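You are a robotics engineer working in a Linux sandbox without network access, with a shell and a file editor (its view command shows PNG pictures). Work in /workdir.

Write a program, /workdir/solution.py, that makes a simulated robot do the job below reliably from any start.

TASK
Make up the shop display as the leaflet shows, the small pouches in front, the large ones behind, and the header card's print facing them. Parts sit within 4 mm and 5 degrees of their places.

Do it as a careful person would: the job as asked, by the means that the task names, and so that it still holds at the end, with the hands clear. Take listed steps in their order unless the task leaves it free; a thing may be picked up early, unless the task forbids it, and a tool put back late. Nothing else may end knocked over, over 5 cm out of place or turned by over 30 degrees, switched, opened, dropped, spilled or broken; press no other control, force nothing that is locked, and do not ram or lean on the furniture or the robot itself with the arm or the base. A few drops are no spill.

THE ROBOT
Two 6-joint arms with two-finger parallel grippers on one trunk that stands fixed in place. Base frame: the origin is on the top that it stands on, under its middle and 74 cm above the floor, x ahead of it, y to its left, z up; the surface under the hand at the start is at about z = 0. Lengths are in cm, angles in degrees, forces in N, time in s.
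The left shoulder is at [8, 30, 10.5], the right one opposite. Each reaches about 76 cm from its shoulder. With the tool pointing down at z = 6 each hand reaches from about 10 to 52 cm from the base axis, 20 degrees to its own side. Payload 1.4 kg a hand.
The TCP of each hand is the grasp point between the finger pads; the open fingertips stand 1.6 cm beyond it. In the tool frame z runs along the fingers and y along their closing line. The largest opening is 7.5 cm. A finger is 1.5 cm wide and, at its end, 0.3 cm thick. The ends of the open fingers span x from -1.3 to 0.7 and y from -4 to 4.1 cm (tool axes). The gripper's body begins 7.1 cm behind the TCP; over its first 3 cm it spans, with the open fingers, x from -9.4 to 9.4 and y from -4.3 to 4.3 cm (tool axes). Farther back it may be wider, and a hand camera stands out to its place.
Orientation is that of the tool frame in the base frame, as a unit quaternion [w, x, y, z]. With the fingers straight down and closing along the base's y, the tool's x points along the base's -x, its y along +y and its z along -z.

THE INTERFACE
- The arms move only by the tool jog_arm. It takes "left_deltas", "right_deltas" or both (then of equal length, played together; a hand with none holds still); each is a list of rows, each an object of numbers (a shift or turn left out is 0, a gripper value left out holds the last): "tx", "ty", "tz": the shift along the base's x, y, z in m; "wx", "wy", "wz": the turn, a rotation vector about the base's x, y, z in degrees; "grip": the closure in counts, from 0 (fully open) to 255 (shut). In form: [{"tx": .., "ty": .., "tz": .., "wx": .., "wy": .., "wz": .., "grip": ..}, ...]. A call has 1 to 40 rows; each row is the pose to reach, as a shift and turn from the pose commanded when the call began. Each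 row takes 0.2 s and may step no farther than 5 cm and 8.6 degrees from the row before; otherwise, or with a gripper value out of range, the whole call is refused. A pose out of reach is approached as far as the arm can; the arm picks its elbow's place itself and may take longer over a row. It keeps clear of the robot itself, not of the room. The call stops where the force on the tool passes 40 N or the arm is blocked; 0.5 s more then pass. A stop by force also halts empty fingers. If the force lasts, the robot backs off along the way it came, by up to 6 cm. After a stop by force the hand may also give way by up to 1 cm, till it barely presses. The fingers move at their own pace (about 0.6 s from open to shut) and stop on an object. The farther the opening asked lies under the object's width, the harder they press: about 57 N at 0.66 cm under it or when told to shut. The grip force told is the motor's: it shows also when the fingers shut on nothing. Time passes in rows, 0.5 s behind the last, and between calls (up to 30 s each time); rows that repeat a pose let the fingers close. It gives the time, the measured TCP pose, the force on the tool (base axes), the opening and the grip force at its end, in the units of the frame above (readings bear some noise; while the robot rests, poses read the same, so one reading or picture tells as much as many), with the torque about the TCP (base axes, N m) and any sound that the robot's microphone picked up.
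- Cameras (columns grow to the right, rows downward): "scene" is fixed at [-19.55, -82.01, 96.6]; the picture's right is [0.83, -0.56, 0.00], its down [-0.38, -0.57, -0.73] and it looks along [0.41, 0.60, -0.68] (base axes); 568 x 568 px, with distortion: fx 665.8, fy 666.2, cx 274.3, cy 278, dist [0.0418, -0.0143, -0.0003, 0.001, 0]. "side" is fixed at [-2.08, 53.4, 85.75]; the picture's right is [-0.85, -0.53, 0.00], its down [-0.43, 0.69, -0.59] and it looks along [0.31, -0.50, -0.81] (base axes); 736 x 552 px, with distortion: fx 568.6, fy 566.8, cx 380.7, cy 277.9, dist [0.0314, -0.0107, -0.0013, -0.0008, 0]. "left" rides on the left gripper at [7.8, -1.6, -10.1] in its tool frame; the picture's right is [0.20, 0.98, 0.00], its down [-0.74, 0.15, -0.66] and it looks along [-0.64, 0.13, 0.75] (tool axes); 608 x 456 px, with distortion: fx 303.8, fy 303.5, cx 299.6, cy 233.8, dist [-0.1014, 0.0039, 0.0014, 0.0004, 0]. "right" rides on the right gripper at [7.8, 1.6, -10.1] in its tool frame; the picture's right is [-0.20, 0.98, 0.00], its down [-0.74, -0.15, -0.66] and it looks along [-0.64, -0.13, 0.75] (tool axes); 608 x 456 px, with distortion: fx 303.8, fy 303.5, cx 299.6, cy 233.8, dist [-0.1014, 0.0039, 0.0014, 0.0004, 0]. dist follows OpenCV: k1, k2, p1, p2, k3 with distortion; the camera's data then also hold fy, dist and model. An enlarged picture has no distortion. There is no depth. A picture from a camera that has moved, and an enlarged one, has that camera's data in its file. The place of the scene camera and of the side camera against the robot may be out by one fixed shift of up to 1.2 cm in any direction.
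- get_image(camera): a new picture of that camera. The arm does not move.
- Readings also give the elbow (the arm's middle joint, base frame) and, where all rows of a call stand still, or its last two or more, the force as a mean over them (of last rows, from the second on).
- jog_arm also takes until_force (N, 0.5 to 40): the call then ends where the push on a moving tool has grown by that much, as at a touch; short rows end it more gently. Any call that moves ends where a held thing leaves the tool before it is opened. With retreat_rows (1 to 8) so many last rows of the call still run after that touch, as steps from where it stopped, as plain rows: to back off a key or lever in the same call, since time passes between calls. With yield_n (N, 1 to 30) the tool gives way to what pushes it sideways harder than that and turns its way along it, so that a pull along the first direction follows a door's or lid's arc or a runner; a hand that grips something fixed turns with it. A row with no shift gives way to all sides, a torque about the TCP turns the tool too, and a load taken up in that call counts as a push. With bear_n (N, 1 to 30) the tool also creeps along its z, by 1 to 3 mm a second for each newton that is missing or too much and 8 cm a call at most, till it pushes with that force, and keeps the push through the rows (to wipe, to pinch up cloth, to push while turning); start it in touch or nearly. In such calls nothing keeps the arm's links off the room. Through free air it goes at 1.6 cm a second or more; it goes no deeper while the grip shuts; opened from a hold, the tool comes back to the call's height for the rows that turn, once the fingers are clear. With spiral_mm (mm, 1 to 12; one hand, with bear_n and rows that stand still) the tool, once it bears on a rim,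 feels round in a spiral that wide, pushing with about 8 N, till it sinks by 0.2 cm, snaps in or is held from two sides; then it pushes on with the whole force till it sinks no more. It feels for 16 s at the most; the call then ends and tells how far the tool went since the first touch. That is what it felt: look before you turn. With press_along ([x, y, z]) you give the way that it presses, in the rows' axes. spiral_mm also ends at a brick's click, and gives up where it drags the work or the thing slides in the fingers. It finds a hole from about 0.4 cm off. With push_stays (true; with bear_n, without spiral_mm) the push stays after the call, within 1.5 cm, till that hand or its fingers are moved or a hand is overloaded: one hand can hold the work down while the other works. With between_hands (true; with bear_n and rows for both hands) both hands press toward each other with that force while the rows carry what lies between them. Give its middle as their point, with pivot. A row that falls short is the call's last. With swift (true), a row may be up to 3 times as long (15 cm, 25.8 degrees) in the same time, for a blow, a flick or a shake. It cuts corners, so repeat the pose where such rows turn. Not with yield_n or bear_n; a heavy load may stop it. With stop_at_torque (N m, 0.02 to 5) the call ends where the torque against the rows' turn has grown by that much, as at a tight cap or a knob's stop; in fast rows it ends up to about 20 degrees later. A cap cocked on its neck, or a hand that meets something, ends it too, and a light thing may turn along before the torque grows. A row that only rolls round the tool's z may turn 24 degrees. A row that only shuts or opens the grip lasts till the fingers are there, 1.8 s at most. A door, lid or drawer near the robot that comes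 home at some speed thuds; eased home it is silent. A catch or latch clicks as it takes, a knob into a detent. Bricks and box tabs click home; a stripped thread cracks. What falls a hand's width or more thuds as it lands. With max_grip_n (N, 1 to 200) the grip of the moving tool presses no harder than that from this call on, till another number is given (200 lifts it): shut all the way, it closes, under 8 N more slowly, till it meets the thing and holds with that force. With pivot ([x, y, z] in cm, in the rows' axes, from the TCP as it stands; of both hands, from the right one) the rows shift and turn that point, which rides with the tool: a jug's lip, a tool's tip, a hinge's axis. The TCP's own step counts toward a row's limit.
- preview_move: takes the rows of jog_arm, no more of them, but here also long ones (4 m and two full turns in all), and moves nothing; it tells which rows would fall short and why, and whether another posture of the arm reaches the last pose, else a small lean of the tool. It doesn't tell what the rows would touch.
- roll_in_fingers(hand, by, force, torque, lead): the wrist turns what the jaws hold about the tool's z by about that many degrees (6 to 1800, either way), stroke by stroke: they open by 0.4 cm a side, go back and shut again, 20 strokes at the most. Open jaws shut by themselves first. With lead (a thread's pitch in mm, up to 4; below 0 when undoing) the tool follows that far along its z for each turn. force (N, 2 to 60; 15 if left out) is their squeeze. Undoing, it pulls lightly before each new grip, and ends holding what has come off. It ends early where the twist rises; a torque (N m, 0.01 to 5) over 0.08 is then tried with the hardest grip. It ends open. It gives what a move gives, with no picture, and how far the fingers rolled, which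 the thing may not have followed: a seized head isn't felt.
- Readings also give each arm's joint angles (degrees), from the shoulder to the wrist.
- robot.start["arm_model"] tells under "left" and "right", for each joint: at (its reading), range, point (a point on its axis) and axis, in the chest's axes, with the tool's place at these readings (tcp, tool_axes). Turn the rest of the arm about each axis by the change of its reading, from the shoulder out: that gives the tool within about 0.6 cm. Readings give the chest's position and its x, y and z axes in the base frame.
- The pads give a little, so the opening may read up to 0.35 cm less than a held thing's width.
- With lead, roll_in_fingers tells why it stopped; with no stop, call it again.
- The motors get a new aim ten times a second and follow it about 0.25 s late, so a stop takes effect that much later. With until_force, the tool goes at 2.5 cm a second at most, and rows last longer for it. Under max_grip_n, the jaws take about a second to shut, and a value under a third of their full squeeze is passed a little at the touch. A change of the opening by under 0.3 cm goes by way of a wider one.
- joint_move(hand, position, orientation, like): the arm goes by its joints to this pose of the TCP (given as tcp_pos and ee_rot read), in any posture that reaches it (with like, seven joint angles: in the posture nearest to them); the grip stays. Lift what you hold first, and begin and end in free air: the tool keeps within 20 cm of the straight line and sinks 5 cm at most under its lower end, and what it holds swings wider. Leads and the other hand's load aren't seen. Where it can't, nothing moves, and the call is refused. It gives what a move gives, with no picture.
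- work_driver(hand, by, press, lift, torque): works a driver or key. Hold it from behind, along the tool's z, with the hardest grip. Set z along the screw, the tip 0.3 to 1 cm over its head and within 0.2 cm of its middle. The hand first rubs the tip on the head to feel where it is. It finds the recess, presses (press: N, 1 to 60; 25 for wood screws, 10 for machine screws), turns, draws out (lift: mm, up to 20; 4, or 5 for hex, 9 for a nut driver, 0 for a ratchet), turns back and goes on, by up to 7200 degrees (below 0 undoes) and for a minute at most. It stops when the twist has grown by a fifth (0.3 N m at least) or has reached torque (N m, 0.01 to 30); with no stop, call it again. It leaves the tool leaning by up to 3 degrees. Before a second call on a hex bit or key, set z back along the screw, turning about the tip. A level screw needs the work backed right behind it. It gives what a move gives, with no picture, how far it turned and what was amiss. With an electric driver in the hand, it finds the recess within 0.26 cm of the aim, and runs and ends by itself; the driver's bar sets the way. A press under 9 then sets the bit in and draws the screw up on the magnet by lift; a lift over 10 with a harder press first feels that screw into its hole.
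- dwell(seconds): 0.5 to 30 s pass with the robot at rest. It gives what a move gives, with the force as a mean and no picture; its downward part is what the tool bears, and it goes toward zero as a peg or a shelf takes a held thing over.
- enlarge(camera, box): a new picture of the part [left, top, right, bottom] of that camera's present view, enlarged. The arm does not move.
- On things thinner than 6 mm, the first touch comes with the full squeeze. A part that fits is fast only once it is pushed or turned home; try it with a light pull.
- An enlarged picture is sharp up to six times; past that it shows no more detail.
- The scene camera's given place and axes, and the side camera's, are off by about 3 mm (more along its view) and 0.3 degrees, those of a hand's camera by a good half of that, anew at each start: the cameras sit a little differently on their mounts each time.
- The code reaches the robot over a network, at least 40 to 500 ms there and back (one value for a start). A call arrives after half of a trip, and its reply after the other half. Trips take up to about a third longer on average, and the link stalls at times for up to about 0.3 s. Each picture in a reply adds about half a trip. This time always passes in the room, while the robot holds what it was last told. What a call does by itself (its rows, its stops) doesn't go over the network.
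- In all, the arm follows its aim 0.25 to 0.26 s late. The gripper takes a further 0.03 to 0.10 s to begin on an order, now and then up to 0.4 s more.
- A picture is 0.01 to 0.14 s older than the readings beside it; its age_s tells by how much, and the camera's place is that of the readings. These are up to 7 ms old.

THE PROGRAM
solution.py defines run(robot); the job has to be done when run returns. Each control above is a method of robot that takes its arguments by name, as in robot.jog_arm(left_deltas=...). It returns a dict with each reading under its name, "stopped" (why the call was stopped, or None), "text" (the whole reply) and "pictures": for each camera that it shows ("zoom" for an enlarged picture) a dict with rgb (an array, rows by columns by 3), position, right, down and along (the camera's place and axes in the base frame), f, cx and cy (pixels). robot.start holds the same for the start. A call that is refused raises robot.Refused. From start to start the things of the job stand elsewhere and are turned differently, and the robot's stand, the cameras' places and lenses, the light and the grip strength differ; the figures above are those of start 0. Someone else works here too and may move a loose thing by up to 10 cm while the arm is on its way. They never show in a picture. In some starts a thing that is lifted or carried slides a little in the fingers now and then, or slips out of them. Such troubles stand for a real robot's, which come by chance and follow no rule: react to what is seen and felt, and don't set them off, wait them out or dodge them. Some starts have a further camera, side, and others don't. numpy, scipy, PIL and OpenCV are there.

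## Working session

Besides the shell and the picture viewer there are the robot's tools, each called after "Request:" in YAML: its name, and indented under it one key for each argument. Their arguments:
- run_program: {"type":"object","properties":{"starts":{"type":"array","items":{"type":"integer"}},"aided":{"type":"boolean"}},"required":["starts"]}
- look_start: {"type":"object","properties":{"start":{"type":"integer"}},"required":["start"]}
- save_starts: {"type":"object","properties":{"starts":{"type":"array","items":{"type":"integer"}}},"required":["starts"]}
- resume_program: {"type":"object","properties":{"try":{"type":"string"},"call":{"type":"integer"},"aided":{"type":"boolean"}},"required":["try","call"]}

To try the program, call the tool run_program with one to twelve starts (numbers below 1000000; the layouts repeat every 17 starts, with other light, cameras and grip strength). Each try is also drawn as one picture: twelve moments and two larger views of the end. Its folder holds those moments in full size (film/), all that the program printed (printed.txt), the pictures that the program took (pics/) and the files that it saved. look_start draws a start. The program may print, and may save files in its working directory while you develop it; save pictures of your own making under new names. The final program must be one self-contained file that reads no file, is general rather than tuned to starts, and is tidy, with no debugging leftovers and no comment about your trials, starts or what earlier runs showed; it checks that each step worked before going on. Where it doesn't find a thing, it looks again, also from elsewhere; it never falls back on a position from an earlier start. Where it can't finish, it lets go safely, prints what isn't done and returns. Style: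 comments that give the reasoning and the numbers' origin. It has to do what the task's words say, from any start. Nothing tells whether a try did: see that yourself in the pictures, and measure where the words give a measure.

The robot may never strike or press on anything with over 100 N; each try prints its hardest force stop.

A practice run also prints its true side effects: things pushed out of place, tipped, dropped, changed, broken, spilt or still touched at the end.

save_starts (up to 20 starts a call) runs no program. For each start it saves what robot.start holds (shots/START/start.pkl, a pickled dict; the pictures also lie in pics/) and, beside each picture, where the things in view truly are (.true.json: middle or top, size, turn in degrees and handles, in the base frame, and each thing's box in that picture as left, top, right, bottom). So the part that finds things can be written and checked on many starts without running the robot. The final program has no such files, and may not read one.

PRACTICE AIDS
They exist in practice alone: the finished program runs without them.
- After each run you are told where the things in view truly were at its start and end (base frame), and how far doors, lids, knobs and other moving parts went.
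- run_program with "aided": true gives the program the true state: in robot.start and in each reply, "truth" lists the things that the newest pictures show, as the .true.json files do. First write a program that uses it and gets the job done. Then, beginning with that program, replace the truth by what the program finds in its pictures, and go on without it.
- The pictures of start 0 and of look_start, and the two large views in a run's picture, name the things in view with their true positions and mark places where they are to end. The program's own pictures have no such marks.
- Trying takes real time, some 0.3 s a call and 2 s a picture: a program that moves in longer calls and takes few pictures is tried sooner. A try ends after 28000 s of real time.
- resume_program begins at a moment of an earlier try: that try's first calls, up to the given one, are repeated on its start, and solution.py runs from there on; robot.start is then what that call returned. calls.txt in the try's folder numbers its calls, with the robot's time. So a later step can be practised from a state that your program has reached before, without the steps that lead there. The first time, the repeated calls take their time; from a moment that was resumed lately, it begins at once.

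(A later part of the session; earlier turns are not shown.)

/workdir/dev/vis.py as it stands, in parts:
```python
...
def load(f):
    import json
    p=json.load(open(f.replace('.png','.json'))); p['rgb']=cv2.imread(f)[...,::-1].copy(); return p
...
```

Request:
run_program:
  starts: [8,4]
  aided: true

```text
start 8: the program ran to its end; ended at 243 s after 194 calls; force stops 0; side effects: none; picture: runs/011_start8/film.png
truly, at the start (base frame, cm): display tray middle [32.5, 0.8, 2.2], turned -91.0 degrees; short divider middle [19.8, 29.6, 2.7], turned -73.0 degrees; short divider middle [23.3, 30.6, 2.7], turned -73.0 degrees; short divider middle [26.7, 31.7, 2.7], turned -73.0 degrees; long divider middle [30.1, 32.8, 2.7], turned -73.0 degrees; long divider middle [33.6, 33.8, 2.7], turned -73.0 degrees; header card middle [37.4, 35.0, 9.1], turned -73.0 degrees; small blue pouch middle [16.1, -23.7, 3.6], turned -95.0 degrees; small orange pouch middle [34.1, -29.4, 3.6], turned -54.0 degrees; small red pouch middle [23.6, -18.0, 3.6], turned -110.0 degrees; small green pouch middle [24.3, -28.6, 3.6], turned -33.0 degrees; medium blue pouch middle [31.1, -38.6, 4.5], turned -98.0 degrees; medium orange pouch middle [31.3, -18.3, 4.5], turned -88.0 degrees; medium red pouch middle [38.6, -37.8, 4.5], turned -69.0 degrees; medium green pouch middle [39.6, -17.0, 4.5], turned -80.0 degrees; large blue pouch middle [41.5, -25.7, 5.4], turned -71.0 degrees
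truly, at the end (base frame, cm): display tray middle [32.5, 0.8, 2.2], turned -91.0 degrees; short divider middle [19.8, 29.6, 2.7], turned -73.0 degrees; short divider middle [23.3, 30.6, 2.7], turned -73.0 degrees; short divider middle [26.7, 31.7, 2.7], turned -73.0 degrees; long divider middle [30.1, 32.8, 2.7], turned -73.0 degrees; long divider middle [33.6, 33.8, 2.7], turned -73.0 degrees; header card middle [37.4, 35.0, 9.1], turned -73.0 degrees; small blue pouch middle [16.1, -23.7, 3.6], turned -95.0 degrees; small orange pouch middle [34.1, -29.4, 3.6], turned -54.0 degrees; small red pouch middle [23.6, -18.0, 3.6], turned -110.0 degrees; small green pouch middle [24.3, -28.6, 3.6], turned -33.0 degrees; medium blue pouch middle [31.1, -38.6, 4.5], turned -98.0 degrees; medium orange pouch middle [31.3, -18.3, 4.5], turned -88.0 degrees; medium red pouch middle [38.6, -37.8, 4.5], turned -69.0 degrees; medium green pouch middle [39.6, -17.0, 4.5], turned -80.0 degrees; large blue pouch middle [41.5, -25.7, 5.4], turned -71.0 degrees

start 4: the program ran to its end; ended at 278 s after 194 calls; force stops 0; side effects: none; picture: runs/011_start4/film.png
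truly, at the start (base frame, cm): display tray middle [28.6, 23.7, 2.2], turned 179.0 degrees; short divider middle [15.6, 58.4, 2.7], turned -115.0 degrees; short divider middle [18.8, 56.9, 2.7], turned -115.0 degrees; short divider middle [22.1, 55.4, 2.7], turned -115.0 degrees; long divider middle [25.4, 53.9, 2.7], turned -115.0 degrees; long divider middle [28.6, 52.4, 2.7], turned -115.0 degrees; header card middle [32.2, 50.8, 9.1], turned -115.0 degrees; small blue pouch middle [14.3, -14.0, 3.6], turned -56.0 degrees; small orange pouch middle [31.4, -7.7, 3.6], turned -80.0 degrees; small red pouch middle [16.4, 8.5, 3.6], turned -123.0 degrees; small green pouch middle [17.4, -3.6, 3.6], turned -106.0 degrees; medium blue pouch middle [31.4, -15.1, 4.5], turned -99.0 degrees; medium orange pouch middle [31.6, 0.9, 4.5], turned 81.0 degrees; medium red pouch middle [48.0, -15.1, 4.5], turned -62.0 degrees; medium green pouch middle [31.7, 7.6, 4.5], turned -85.0 degrees; large blue pouch middle [40.7, -6.1, 5.4], turned -85.0 degrees
truly, at the end (base frame, cm): display tray middle [28.6, 23.7, 2.2], turned 179.0 degrees; short divider middle [15.6, 58.4, 2.7], turned -115.0 degrees; short divider middle [18.8, 56.9, 2.7], turned -115.0 degrees; short divider middle [22.1, 55.4, 2.7], turned -115.0 degrees; long divider middle [25.4, 53.9, 2.7], turned -115.0 degrees; long divider middle [28.6, 52.4, 2.7], turned -115.0 degrees; header card middle [32.2, 50.8, 9.1], turned -115.0 degrees; small blue pouch middle [14.3, -14.0, 3.6], turned -56.0 degrees; small orange pouch middle [31.4, -7.7, 3.6], turned -80.0 degrees; small red pouch middle [16.4, 8.5, 3.6], turned -123.0 degrees; small green pouch middle [17.4, -3.6, 3.6], turned -106.0 degrees;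 medium blue pouch middle [31.4, -15.1, 4.5], turned -99.0 degrees; medium orange pouch middle [31.6, 0.9, 4.5], turned 81.0 degrees; medium red pouch middle [48.0, -15.1, 4.5], turned -62.0 degrees; medium green pouch middle [31.7, 7.6, 4.5], turned -85.0 degrees; large blue pouch middle [40.7, -6.1, 5.4], turned -85.0 degrees
```

```bash
cd /workdir; python - <<'E'
exec(open('/workdir/dev/lib.py').read())
np.set_printoptions(precision=2)
for f in sorted(glob.glob('runs/011*/rec.pkl')):
    r=pickle.load(open(f,'rb')); print(f)
    if '8' in f: print(r['ramp'].T); print(r['dwell'].T)
    for m in ('A','B','D1','D2'): print(m,np.sqrt((r[m]**2).mean((0,2))),np.sqrt((r[m][:,-1]**2).mean(0)))
E
```

```text
runs/011_start4/rec.pkl
A [0.24 0.17 0.15 0.17 0.19 0.17] [0.1  0.12 0.25 0.2  0.14 0.15]
B [0.25 0.14 0.19 0.28 0.19 0.18] [0.2  0.1  0.21 0.15 0.2  0.19]
D1 [0.32 0.26 0.17 0.19 0.25 0.24] [0.07 0.21 0.39 0.33 0.16 0.13]
D2 [0.33 0.24 0.09 0.17 0.18 0.18] [0.11 0.09 0.26 0.27 0.12 0.11]
runs/011_start8/rec.pkl
[[ 0.    0.1   0.2   0.3   0.4   0.5   0.6   0.7   0.8   0.9   1.    1.1   1.2   1.3   1.4   1.5   1.6   1.5   1.4   1.3   1.2   1.1   1.    0.9   0.8   0.7   0.6   0.5   0.4   0.3   0.2   0.1
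  -0.   -0.1  -0.2  -0.3  -0.4  -0.5  -0.6  -0.7  -0.8  -0.9 ]
 [ 0.53  0.42  0.37  0.43  0.63  0.68  0.54  0.74  0.77  0.85  1.06  0.99  1.03  1.2   1.36  1.49  1.5   1.25  1.5   1.21  1.37  1.21  1.29  1.16  0.8   0.73  0.65  0.62  0.5   0.39  0.37 -0.03
   0.05 -0.12 -0.11 -0.14 -0.24 -0.28 -0.45 -0.49 -0.54 -0.77]
 [-0.43 -0.43  0.   -0.01  0.18  0.16  0.37  0.36  0.76  0.85  0.85  1.19  1.08  1.39  1.37  1.32  1.66  1.57  1.63  1.63  1.5   1.56  1.46  1.11  1.14  0.99  0.97  0.83  0.82  0.84  0.85  0.4
   0.25  0.21  0.12  0.04  0.12 -0.02 -0.02 -0.07 -0.19 -0.57]
 [ 0.79  0.78  0.45  0.67  0.64  0.69  0.67  0.75  0.63  0.61  0.8   0.72  1.26  1.11  1.28  1.57  1.19  1.24  1.11  1.15  1.11  0.69  0.59  0.77  0.76  0.72  0.63  0.6   0.3   0.24  0.02  0.
  -0.02 -0.26 -0.26 -0.35 -0.88 -0.82 -1.   -1.18 -1.27 -0.98]
 [-0.24 -0.22  0.15  0.05  0.36  0.34  0.64  0.57  0.93  0.95  0.88  1.27  1.07  1.48  1.45  1.35  1.96  1.65  1.73  1.58  1.48  1.62  1.57  0.93  0.92  0.86  0.73  0.67  0.63  0.55  0.47  0.13
  -0.07  0.08 -0.07 -0.08  0.01 -0.15 -0.1  -0.1  -0.23 -0.63]
 [-0.17 -0.03  0.04  0.01  0.04  0.03  0.24  0.19  0.68  0.54  0.48  1.12  1.07  1.11  1.07  1.26  1.33  1.26  1.35  1.39  1.04  1.21  0.99  0.99  1.04  0.85  0.79  0.82  0.89  0.81  0.4   0.47
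   0.27  0.31  0.23 -0.32 -0.34 -0.31 -0.36 -0.43 -0.36 -0.36]
 [ 0.25  0.16  0.12  0.17  0.25  0.3   0.17  0.36  0.56  0.62  0.83  0.81  0.96  1.    1.15  1.3   1.2   1.29  1.32  1.26  1.4   1.27  1.32  1.1   0.97  0.88  0.68  0.66  0.56  0.44  0.27 -0.
  -0.05 -0.09 -0.09 -0.19 -0.42 -0.44 -0.61 -0.67 -0.82 -0.92]]
[[-0.75 -0.77 -0.77 -0.78 -0.78 -0.78]
 [-0.58 -0.57 -0.57 -0.56 -0.56 -0.56]
 [-0.97 -0.98 -0.98 -1.02 -1.02 -1.02]
 [-0.63 -0.63 -0.63 -0.6  -0.6  -0.6 ]
 [-0.37 -0.36 -0.36 -0.35 -0.35 -0.35]
 [-0.9  -0.92 -0.92 -0.94 -0.94 -0.94]]
A [0.28 0.18 0.15 0.17 0.15 0.08] [0.07 0.07 0.05 0.05 0.09 0.12]
B [0.34 0.23 0.2  0.18 0.32 0.19] [0.11 0.28 0.21 0.19 0.13 0.19]
D1 [0.34 0.4  0.14 0.2  0.19 0.29] [0.12 0.25 0.55 0.33 0.08 0.16]
D2 [0.4  0.35 0.19 0.18 0.29 0.3 ] [0.24 0.37 0.45 0.25 0.16 0.24]
```

```bash
cd /workdir && ls -la . src dev exp runs && wc -l src/*.py
```

```text
.:
total 96
drwxr-xr-x 10 agent agent  4096 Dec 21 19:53 .
drwxr-xr-x 22 root  root   4096 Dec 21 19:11 ..
-rw-r--r--  1 agent agent   193 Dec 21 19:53 build.py
drwxr-xr-x  3 agent agent  4096 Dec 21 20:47 dev
drwxr-xr-x  2 agent agent  4096 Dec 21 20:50 exp
drwxr-xr-x  2 agent agent  4096 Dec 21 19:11 pics
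drwxr-xr-x 25 agent agent  4096 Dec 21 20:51 runs
drwxr-xr-x 19 agent agent  4096 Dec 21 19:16 shots
-rw-r--r--  1 agent agent 48687 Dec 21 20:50 solution.py
drwxr-xr-x  2 agent agent  4096 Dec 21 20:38 src
drwxr-xr-x  3 agent agent  4096 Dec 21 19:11 start0
drwxr-xr-x  2 agent agent  4096 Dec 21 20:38 w

dev:
total 88
drwxr-xr-x  3 agent agent 4096 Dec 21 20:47 .
drwxr-xr-x 10 agent agent 4096 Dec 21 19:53 ..
drwxr-xr-x  2 agent agent 4096 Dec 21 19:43 __pycache__
-rw-r--r--  1 agent agent 1754 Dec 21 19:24 bot0.py
-rw-r--r--  1 agent agent 1068 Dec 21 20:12 c1.py
-rw-r--r--  1 agent agent 2178 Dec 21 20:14 c2.py
-rw-r--r--  1 agent agent  767 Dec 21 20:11 c3.py
-rw-r--r--  1 agent agent  482 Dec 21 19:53 dry.py
-rw-r--r--  1 agent agent 2268 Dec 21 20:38 f1.py
-rw-r--r--  1 agent agent 1494 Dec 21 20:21 k1.py
-rw-r--r--  1 agent agent  765 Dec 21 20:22 k2.py
-rw-r--r--  1 agent agent 2463 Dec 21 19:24 kin.py
-rw-r--r--  1 agent agent 1558 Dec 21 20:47 l1.py
-rw-r--r--  1 agent agent 1300 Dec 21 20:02 lib.py
-rw-r--r--  1 agent agent  996 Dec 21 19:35 t1.py
-rw-r--r--  1 agent agent 1426 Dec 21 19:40 t2.py
-rw-r--r--  1 agent agent 2917 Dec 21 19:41 t3.py
-rw-r--r--  1 agent agent 2402 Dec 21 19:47 t4.py
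-rw-r--r--  1 agent agent 1199 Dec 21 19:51 t5.py
-rw-r--r--  1 agent agent 9848 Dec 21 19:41 vis.py

exp:
total 16
drwxr-xr-x  2 agent agent 4096 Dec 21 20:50 .
drwxr-xr-x 10 agent agent 4096 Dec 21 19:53 ..
-rw-r--r--  1 agent agent 2940 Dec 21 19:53 cal.py
-rw-r--r--  1 agent agent 1684 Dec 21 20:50 fine.py

runs:
total 100
drwxr-xr-x 25 agent agent 4096 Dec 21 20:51 .
drwxr-xr-x 10 agent agent 4096 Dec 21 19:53 ..
drwxr-xr-x  4 agent agent 4096 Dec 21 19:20 002_start16
drwxr-xr-x  3 agent agent 4096 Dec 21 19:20 003_start15
drwxr-xr-x  4 agent agent 4096 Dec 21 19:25 004_start16
drwxr-xr-x  4 agent agent 4096 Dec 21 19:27 005_start16
drwxr-xr-x  4 agent agent 4096 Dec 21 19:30 006_start16
drwxr-xr-x  4 agent agent 4096 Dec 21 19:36 007_start16
drwxr-xr-x  4 agent agent 4096 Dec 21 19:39 008_start16
drwxr-xr-x  4 agent agent 4096 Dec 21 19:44 009_start0
drwxr-xr-x  4 agent agent 4096 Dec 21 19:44 009_start1
drwxr-xr-x  4 agent agent 4096 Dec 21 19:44 009_start10
drwxr-xr-x  4 agent agent 4096 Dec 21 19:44 009_start12
drwxr-xr-x  4 agent agent 4096 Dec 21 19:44 009_start13
drwxr-xr-x  4 agent agent 4096 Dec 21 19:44 009_start14
drwxr-xr-x  4 agent agent 4096 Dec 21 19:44 009_start15
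drwxr-xr-x  4 agent agent 4096 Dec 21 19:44 009_start2
drwxr-xr-x  4 agent agent 4096 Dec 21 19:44 009_start4
drwxr-xr-x  4 agent agent 4096 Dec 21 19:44 009_start7
drwxr-xr-x  4 agent agent 4096 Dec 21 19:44 009_start8
drwxr-xr-x  4 agent agent 4096 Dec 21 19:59 010_start0
drwxr-xr-x  4 agent agent 4096 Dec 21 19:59 010_start4
drwxr-xr-x  4 agent agent 4096 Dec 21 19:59 010_start8
drwxr-xr-x  4 agent agent 4096 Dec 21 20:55 011_start4
drwxr-xr-x  4 agent agent 4096 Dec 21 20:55 011_start8

src:
total 64
drwxr-xr-x  2 agent agent  4096 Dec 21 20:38 .
drwxr-xr-x 10 agent agent  4096 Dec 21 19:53 ..
-rw-r--r--  1 agent agent  5266 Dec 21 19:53 a_base.py
-rw-r--r--  1 agent agent 11444 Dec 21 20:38 b_models.py
-rw-r--r--  1 agent agent 12670 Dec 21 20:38 c_vision.py
-rw-r--r--  1 agent agent 10833 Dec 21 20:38 d_find.py
-rw-r--r--  1 agent agent  6779 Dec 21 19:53 e_plan.py
  159 src/a_base.py
  212 src/b_models.py
  223 src/c_vision.py
  209 src/d_find.py
  127 src/e_plan.py
  930 total
```

```bash
cd /workdir && cat src/a_base.py src/b_models.py
```

```text
"""Make up the shop display: dividers, pouches and header card, in the leaflet's order.

Lengths are in cm, angles in radians (DEG converts), poses are 4 x 4 matrices in the base frame.
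"""
import itertools

import cv2
import numpy as np
from scipy.spatial import ConvexHull
from scipy.spatial.transform import Rotation

DEG = np.pi / 180
UP = np.array([0.0, 0.0, 1.0])
RNG = np.random.default_rng(0)


class Trouble(Exception):
    """A step didn't go as planned."""


# ---------------------------------------------------------------------------------- poses

def rot(vector):
    return cv2.Rodrigues(np.asarray(vector, float))[0]


def rotvec(R):
    return Rotation.from_matrix(R[:3, :3]).as_rotvec()


def pose(R=None, p=(0, 0, 0)):
    T = np.eye(4)
    if R is not None:
        T[:3, :3] = R
    T[:3, 3] = p
    return T


def shift(x=0.0, y=0.0, z=0.0):
    return pose(p=(x, y, z))


def turn(axis, angle):
    """Turn about coordinate axis 0, 1 or 2; an array of angles gives a stack of poses."""
    c, s = np.cos(angle), np.sin(angle)
    T = np.zeros(np.shape(angle) + (4, 4))
    i, j = (axis + 1) % 3, (axis + 2) % 3
    T[..., axis, axis] = T[..., 3, 3] = 1
    T[..., i, i] = T[..., j, j] = c
    T[..., i, j], T[..., j, i] = -s, s
    return T


def planar(x, y, yaw=0.0):
    return shift(x, y) @ turn(2, yaw)


def heading(T):
    return np.arctan2(T[1, 0], T[0, 0])


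def inv(T):
    return pose(T[:3, :3].T, -T[:3, :3].T @ T[:3, 3])


def apply(T, points):
    return np.asarray(points, float) @ T[:3, :3].T + T[:3, 3]


def twist(x, centre):
    """Shift by x[:3] and turn by the rotation vector x[3:] about centre."""
    R = rot(x[3:])
    return pose(R, centre + x[:3] - R @ centre)


def difference(A, B):
    """Shift and rotation vector that take pose A to pose B."""
    return np.r_[B[:3, 3] - A[:3, 3], rotvec(B[:3, :3] @ A[:3, :3].T)]


def between(A, B, step=1.0, angle=4 * DEG):
    """Poses on the straight way from A (left out) to B."""
    d = difference(A, B)
    n = int(max(norm(d[:3]) / step, norm(d[3:]) / angle)) + 1
    return [twist(d * i / n, A[:3, 3]) @ A for i in range(1, n + 1)]


def norm(v):
    return np.linalg.norm(v, axis=-1)


def unit(v):
    return v / (norm(v)[..., None] + 1e-12)


def spread(cm, degrees, frame=None):
    """Covariance of a twist from its standard deviations along and about the frame's axes."""
    root = np.diag(np.r_[np.broadcast_to(cm, 3), np.broadcast_to(degrees, 3) * DEG] + 1e-6)
    if frame is not None:
        root = np.kron(np.eye(2), frame[:3, :3]) @ root
    return root @ root.T


# ----------------------------------------------------------------------------- kinematics
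# Link lengths and ranges are those of robot.start["arm_model"]. The six angles here are base,
# shoulder, elbow, wrist pitch, wrist yaw and roll, with the same signs for both arms.

ARM_BASE = {"left": np.array([6.0, 30.0, 10.5]), "right": np.array([6.0, -30.0, 10.5])}
LIMITS = np.array([[-148, 148], [-88, 118], [-88, 85], [-88, 88], [-88, 88], [-118, 118]]) * DEG
JOINT_AXIS = (2, 1, 1, 1, 2, 0)
SHOULDER, UPPER_ARM, FOREARM, WRIST = 2.0, 26.4, (24.5, 6.0), 7.4
JOINT_STEP = [shift(), shift(SHOULDER), shift(z=UPPER_ARM), shift(FOREARM[0], 0, FOREARM[1]),
              shift(WRIST), shift()]
TOOL_OFFSET = np.array([4.4, 0.0, 16.63])
TOOL_TURN = turn(1, np.pi / 2)


def links(hand, q):
    """Frames of the six links and the tool, for one set of angles or a stack of them."""
    T, frames = shift(*ARM_BASE[hand]), []
    for i in range(6):
        T = T @ JOINT_STEP[i] @ turn(JOINT_AXIS[i], q[..., i])
        frames.append(T)
    return np.stack(frames + [T @ TOOL_TURN @ shift(*TOOL_OFFSET)], -3)


def forward(hand, q):
    return links(hand, q)[..., 6, :, :]


def inverse(hand, T):
    """Angles (elbow up) that give the tool pose T; NaN where it is out of reach."""
    R = T[:3, :3]
    c = T[:3, 3] - R @ TOOL_OFFSET - ARM_BASE[hand]
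    base = np.arctan2(c[1], c[0])
    M = turn(2, -base)[:3, :3] @ R @ TOOL_TURN[:3, :3].T
    pitch, yaw = np.arctan2(-M[2, 0], M[0, 0]), np.arcsin(np.clip(M[1, 0], -1, 1))
    N = (turn(2, -yaw) @ turn(1, -pitch))[:3, :3] @ M
    r = np.hypot(c[0], c[1]) - SHOULDER - WRIST * np.cos(pitch)
    h = c[2] + WRIST * np.sin(pitch)
    d, fore = np.hypot(r, h), np.hypot(*FOREARM)
    if not 3 < d < UPPER_ARM + fore - 0.3:
        return np.full(6, np.nan)
    shoulder = np.arctan2(r, h) - np.arccos((UPPER_ARM ** 2 + d * d - fore ** 2) / (2 * UPPER_ARM * d))
    slope = (np.arctan2(UPPER_ARM * np.cos(shoulder) - h, r - UPPER_ARM * np.sin(shoulder))
             + np.arctan2(FOREARM[1], FOREARM[0]))
    wrist = (pitch - slope + np.pi) % (2 * np.pi) - np.pi
    return np.array([base, shoulder, slope - shoulder, wrist, yaw, np.arctan2(N[2, 1], N[1, 1])])


def room(q):
    """Angle left to the nearest joint limit; negative if beyond one or out of reach."""
    return np.nan_to_num(np.minimum(q - LIMITS[:, 0], LIMITS[:, 1] - q).min(-1), nan=-1.0)


def pointing(p, yaw, tilt=0.0, lean=0.0):
    """Tool at p, fingers down, its camera looking toward the heading yaw. tilt swings the
    fingertips toward that heading, lean along their closing line."""
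    return shift(*p) @ turn(2, yaw) @ turn(1, -tilt) @ turn(0, lean) @ turn(1, np.pi)
# ------------------------------------------------------------------- models of the things

TABLE, WOOD, WHITE, NAVY, BLUE, ORANGE, RED, GREEN, UNKNOWN, PAPER, BARE = range(11)
# How each surface differs from the grey table: log brightness, warmth, greenness (see tones).
LOOK = np.array([[0, 0, 0], [0, 0.27, 0.01], [0.3, 0.05, 0], [-0.7, -0.4, -0.05], [-0.4, -0.5, -0.14],
                 [-0.1, 0.52, -0.1], [-0.45, 0.55, -0.29], [-0.2, 0.14, 0.33], [0, 0, 0], [0.4, 0.03, 0]])


def prism(outline, axis, low, high, material=WOOD):
    """A convex outline (in the other two axes, in their order) drawn out along an axis, as
    eight bounding planes, a material and its edges."""
    n, flat = len(outline), [a for a in range(3) if a != axis]
    corners = np.zeros((2, n, 3))
    corners[:, :, flat] = outline
    corners[0, :, axis], corners[1, :, axis] = sorted((low, high))
    following = np.roll(corners, -1, 1)
    planes = np.tile([0.0, 0.0, 0.0, 1e3], (8, 1))
    normals = unit(np.cross(following[0] - corners[0], np.eye(3)[axis]))
    normals *= np.sign(((corners[0] - corners[0].mean(0)) * normals).sum(1))[:, None]
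    planes[:n] = np.c_[normals, (normals * corners[0]).sum(1)]
    planes[n, [axis, 3]], planes[n + 1, [axis, 3]] = (-1, -min(low, high)), (1, max(low, high))
    edges = np.concatenate([np.stack([corners, following], 2).reshape(-1, 2, 3), corners.swapaxes(0, 1)])
    return planes, material, edges


def block(x, y, z, material=WOOD):
    return prism([(x[0], y[0]), (x[1], y[0]), (x[1], y[1]), (x[0], y[1])], 2, *z, material)


class Solid:
    """A thing made of prisms. If its front is given, that is the material of its -y faces."""

    def __init__(self, parts, front=None):
        self.planes = np.array([part[0] for part in parts], np.float32)
        self.materials = np.array([part[1] for part in parts])
        self.edges = np.concatenate([part[2] for part in parts])
        self.low, self.high = self.edges.min((0, 1)), self.edges.max((0, 1))
        self.front = front

    def lines(self, eye):
        return self.edges

    def skin(self, step):
        """Rows of point, normal times area and material, spread over its bounding box."""
        rows = []
        for axis, side in itertools.product(range(3), (-1, 1)):
            count = np.maximum(np.rint((self.high - self.low) / step), 1)
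            count[axis] = 1
            size = (self.high - self.low) / count
            material = self.front if self.front is not None and (axis, side) == (1, -1) else self.materials[0]
            if np.delete(size, axis).min() > 2 * CARD:
                for index in np.ndindex(*count.astype(int)):
                    point = self.low + (np.add(index, 0.5) + side * np.eye(3)[axis] / 2) * size
                    rows.append([*point, *(side * np.eye(3)[axis] * size.prod() / size[axis]), material])
        return np.array(rows)

    def cast(self, eye, rays):
        """Distance (inf for a miss), material and normal where the rays first meet it."""
        normals = self.planes[..., :3].swapaxes(0, 1)
        slope = (normals.reshape(-1, 3) @ rays.T.astype(np.float32)).reshape(8, -1, len(rays))
        slope[np.abs(slope) < 1e-7] = 1e-7
        t = (self.planes[..., 3].T - normals @ eye.astype(np.float32))[..., None] / slope
        enter, leave = np.where(slope < 0, t, -1e9), np.where(slope > 0, t, 1e9).min(0)
        first = enter.max(0)
        first = np.where((first < leave) & (first > 0), first, np.inf)
        part, ray = first.argmin(0), np.arange(len(rays))
        normal, material = normals[enter[:, part, ray].argmax(0), part], self.materials[part]
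        if self.front is not None:
            material = np.where(normal[:, 1] < -0.9, self.front, material)
        return first[part, ray], material, normal


class Round:
    """A thing of stacked cones round z; the profile lists (z, radius, material from there up)."""

    def __init__(self, profile):
        self.z, self.r, self.materials = (np.array(column) for column in zip(*profile))
        self.slope = np.diff(self.r) / np.diff(self.z)
        self.low = np.array([-self.r.max(), -self.r.max(), self.z[0]])
        self.high = np.array([self.r.max(), self.r.max(), self.z[-1]])

    def lines(self, eye):
        """Its rings, and the two outlines of each cone as seen from the eye."""
        def at(i, angle):
            return np.stack(np.broadcast_arrays(self.r[i] * np.cos(angle), self.r[i] * np.sin(angle), self.z[i]), -1)

        rings = at(np.arange(len(self.z))[:, None], np.linspace(0, 2 * np.pi, 37))
        cone = np.arange(len(self.slope))
        cosine = (self.r[:-1] + self.slope * (eye[2] - self.z[:-1])) / np.hypot(eye[0], eye[1])
        cone = cone[np.abs(cosine) < 1]
        angles = np.arctan2(eye[1], eye[0]) + np.arccos(cosine[cone]) * np.array([[-1], [1]])
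        return np.concatenate([np.stack([rings[:, :-1], rings[:, 1:]], 2).reshape(-1, 2, 3),
                               np.stack([at(cone, angles), at(cone + 1, angles)], 2).reshape(-1, 2, 3)])

    def skin(self, step):
        rows = []
        for z0, z1, r0, r1, material in zip(self.z, self.z[1:], self.r, self.r[1:], self.materials):
            rings = max(round(np.hypot(z1 - z0, r1 - r0) / step), 1)
            for u in (np.arange(rings) + 0.5) / rings:
                z, r = z0 + u * (z1 - z0), r0 + u * (r1 - r0)
                count = max(round(2 * np.pi * r / step), 2)
                for angle in (np.arange(count) + len(rows) * 0.618) * 2 * np.pi / count:
                    out = np.array([np.cos(angle), np.sin(angle), 0])
                    normal = ((z1 - z0) * out + (r0 - r1) * UP) * 2 * np.pi * r / count / rings
                    rows.append([*(r * out + z * UP), *normal, material])
        return np.array(rows)

    def cast(self, eye, rays):
        k, r = self.slope[:, None], (self.r[:-1] + self.slope * (eye[2] - self.z[:-1]))[:, None]
        a = (rays[:, :2] ** 2).sum(1) - (k * rays[:, 2]) ** 2
        b = rays[:, :2] @ eye[:2] - r * k * rays[:, 2]
        with np.errstate(invalid="ignore", divide="ignore"):
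            t = (-b - np.sqrt(b * b - a * (eye[:2] @ eye[:2] - r * r))) / a
            z = eye[2] + t * rays[:, 2]
            t = np.where((z >= self.z[:-1, None]) & (z <= self.z[1:, None]) & (t > 0), t, np.inf)
        # Shading is too uneven on cloth to be foretold, so no normal is given.
        return t.min(0), self.materials[t.argmin(0)], np.zeros_like(rays)


# Sizes below were measured in close-up pictures.
# Tray frame: origin under its middle, x along it, +y toward the header's slot.
TRAY_X, TRAY_Y, TRAY_HEIGHT, WALL, FLOOR = 13.4, 10.45, 4.4, 0.6, 0.6
GUIDE_Y, CROSS_X, SLOT_Y = (-3.517, 2.817), (-6.4, 0.0, 6.4), 9.65
ROW_Y, COLUMN_X = (-6.7, -0.35, 6.0), (-9.6, -3.2, 3.2, 9.6)
CARD, DIVIDER_HEIGHT = 0.3, 3.8
# Rack frame: origin under its middle, x along the cards, +y toward the header card.
RACK_FLOOR, RACK_PITCH = 0.8, 3.6
POUCH_RADIUS, POUCH_HEIGHTS = 2.2, (7.2, 9.0, 10.8)
COLOURS = {BLUE: "blue", ORANGE: "orange", RED: "red", GREEN: "green"}
LEAFLET_HALF, LEAFLET_LENGTH, LEAFLET_LEAN, LEAFLET_FOOT = 21.0, 30.3, 30 * DEG, 20.5


def make_tray():
    def lip(back, face, bottom):
        """Cross-section of a rib or wall with a lead-in chamfer on its face."""
        return [(back, bottom), (face, bottom), (face, TRAY_HEIGHT - 0.45),
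                (face - np.sign(face - back) * 0.23, TRAY_HEIGHT), (back, TRAY_HEIGHT)]

    x, y, z = TRAY_X - WALL, TRAY_Y - WALL, (0, TRAY_HEIGHT)
    parts = [block((-x, x), (-TRAY_Y, -y), z), block((-x, x), (-y, y), (0, FLOOR)),
             prism(lip(TRAY_Y, y, 0), 0, -x, x), prism(lip(SLOT_Y - 0.5, SLOT_Y - 0.2, FLOOR), 0, -x, x)]
    for end in (-1, 1):
        parts.append(block((end * x, end * TRAY_X), (-TRAY_Y, TRAY_Y), z))
        parts += [prism(lip(guide + side * 0.6, guide + side * 0.2, FLOOR), 0, end * x, end * (x - 0.6))
                  for guide in GUIDE_Y for side in (-1, 1)]
    return Solid(parts)


def make_divider(half, slots, slots_up, material):
    """Card frame: origin in the middle of the lower edge, x along it, z up."""
    top, root, mouth = DIVIDER_HEIGHT, DIVIDER_HEIGHT - 1.95, DIVIDER_HEIGHT - 0.44
    outlines, ends = [[(-half, 0), (half, 0), (half, root), (-half, root)]], [-half, *slots, half]
    for a, b in zip(ends, ends[1:]):
        left = [(a, top), (a, root)] if a == -half else [(a + 0.4, top), (a + 0.19, mouth), (a + 0.19, root)]
        right = [(b, root), (b, top)] if b == half else [(b - 0.19, root), (b - 0.19, mouth), (b - 0.4, top)]
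        outlines.append(left + right)
    return Solid([prism([(x, z if slots_up else top - z) for x, z in outline], 1, -CARD / 2, CARD / 2, material)
                  for outline in outlines])


def make_rack():
    parts = [block((-7.4, 7.4), (-10.2, 10.2), (0, RACK_FLOOR))]
    for y, end, side in itertools.product((np.arange(6) - 2.5) * RACK_PITCH, (-1, 1), (-1, 1)):
        parts.append(block((end * 4.7, end * 6.8), (y + side * 0.2, y + side * 0.8), (RACK_FLOOR, 2.28)))
    return Solid(parts)


def make_pouch(height, colour, band=(3.9, 1.7), dome=((1.35, 2.1), (0.95, 1.7), (0.65, 0.85)), foot=(0.3, 1.9), r=POUCH_RADIUS):
    """Pouch frame: origin in the middle of its foot, z up."""
    return Round([(0, 0, colour), (0.01, foot[1], colour), (foot[0], r - 0.03, colour),
                  (height - band[0], r, WHITE), (height - band[1], r, colour)]
                 + [(height - below, radius, colour) for below, radius in dome]
                 + [(height - 0.1, 0.9, colour), (height, 0, colour)])


def make_leaflet():
    """Leaflet frame: origin under the middle of its lower edge, x away from the reader."""
    x, z = LEAFLET_LENGTH * np.sin(LEAFLET_LEAN), LEAFLET_LENGTH * np.cos(LEAFLET_LEAN)
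    return Solid([prism([(-0.3, 0.1), (0.1, 0), (x + 0.1, z), (x - 0.3, z + 0.1)], 1, -LEAFLET_HALF, LEAFLET_HALF, PAPER)])


TRAY, RACK, LEAFLET = make_tray(), make_rack(), make_leaflet()
LONG = make_divider(12.7, CROSS_X, True, WOOD)
SHORT = make_divider(9.4, (-3.167, 3.167), False, WHITE)
HEADER = Solid([block((-12.6, 12.6), (-CARD / 2, CARD / 2), (0, 16.5))], front=NAVY)
# The cards as they stand in the rack; the tall header leans back by 3 degrees.
RACKED = [(card, shift(0, (i - 2.5) * RACK_PITCH, RACK_FLOOR) @ turn(0, -3 * DEG * (card is HEADER)))
          for i, card in enumerate([SHORT] * 3 + [LONG] * 2 + [HEADER])]


# The mast between the arms, as rods (end, end, radius).
MAST = [((0, 0, 0), (0, 0, 6), 5.5), ((1, 0, 9), (-15, 0, 54), 2.4), ((-15.5, 0, 55), (-17.5, 0, 62), 3.3)]


def cast(things, eye, rays):
    """Distance, material and normal of what each ray meets first among (solid, pose) pairs."""
    distance, material = np.full(len(rays), np.inf), np.full(len(rays), TABLE)
    normal = np.zeros_like(rays)
    for solid, T in things:
        origin, local = apply(inv(T), eye), rays @ T[:3, :3] + 1e-9
        t = (np.stack([solid.low - 0.01, solid.high + 0.01]) - origin)[:, None] / local
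        near = np.flatnonzero(t.min(0).max(1) < np.minimum(t.max(0).min(1), distance))
        if len(near):
            t, m, n = solid.cast(origin, local[near])
            nearer = t < distance[near]
            hit = near[nearer]
            distance[hit], material[hit], normal[hit] = t[nearer], m[nearer], n[nearer] @ T[:3, :3].T
    return distance, material, normal


def moved(M, things):
    return [(solid, M @ T) for solid, T in things]
```

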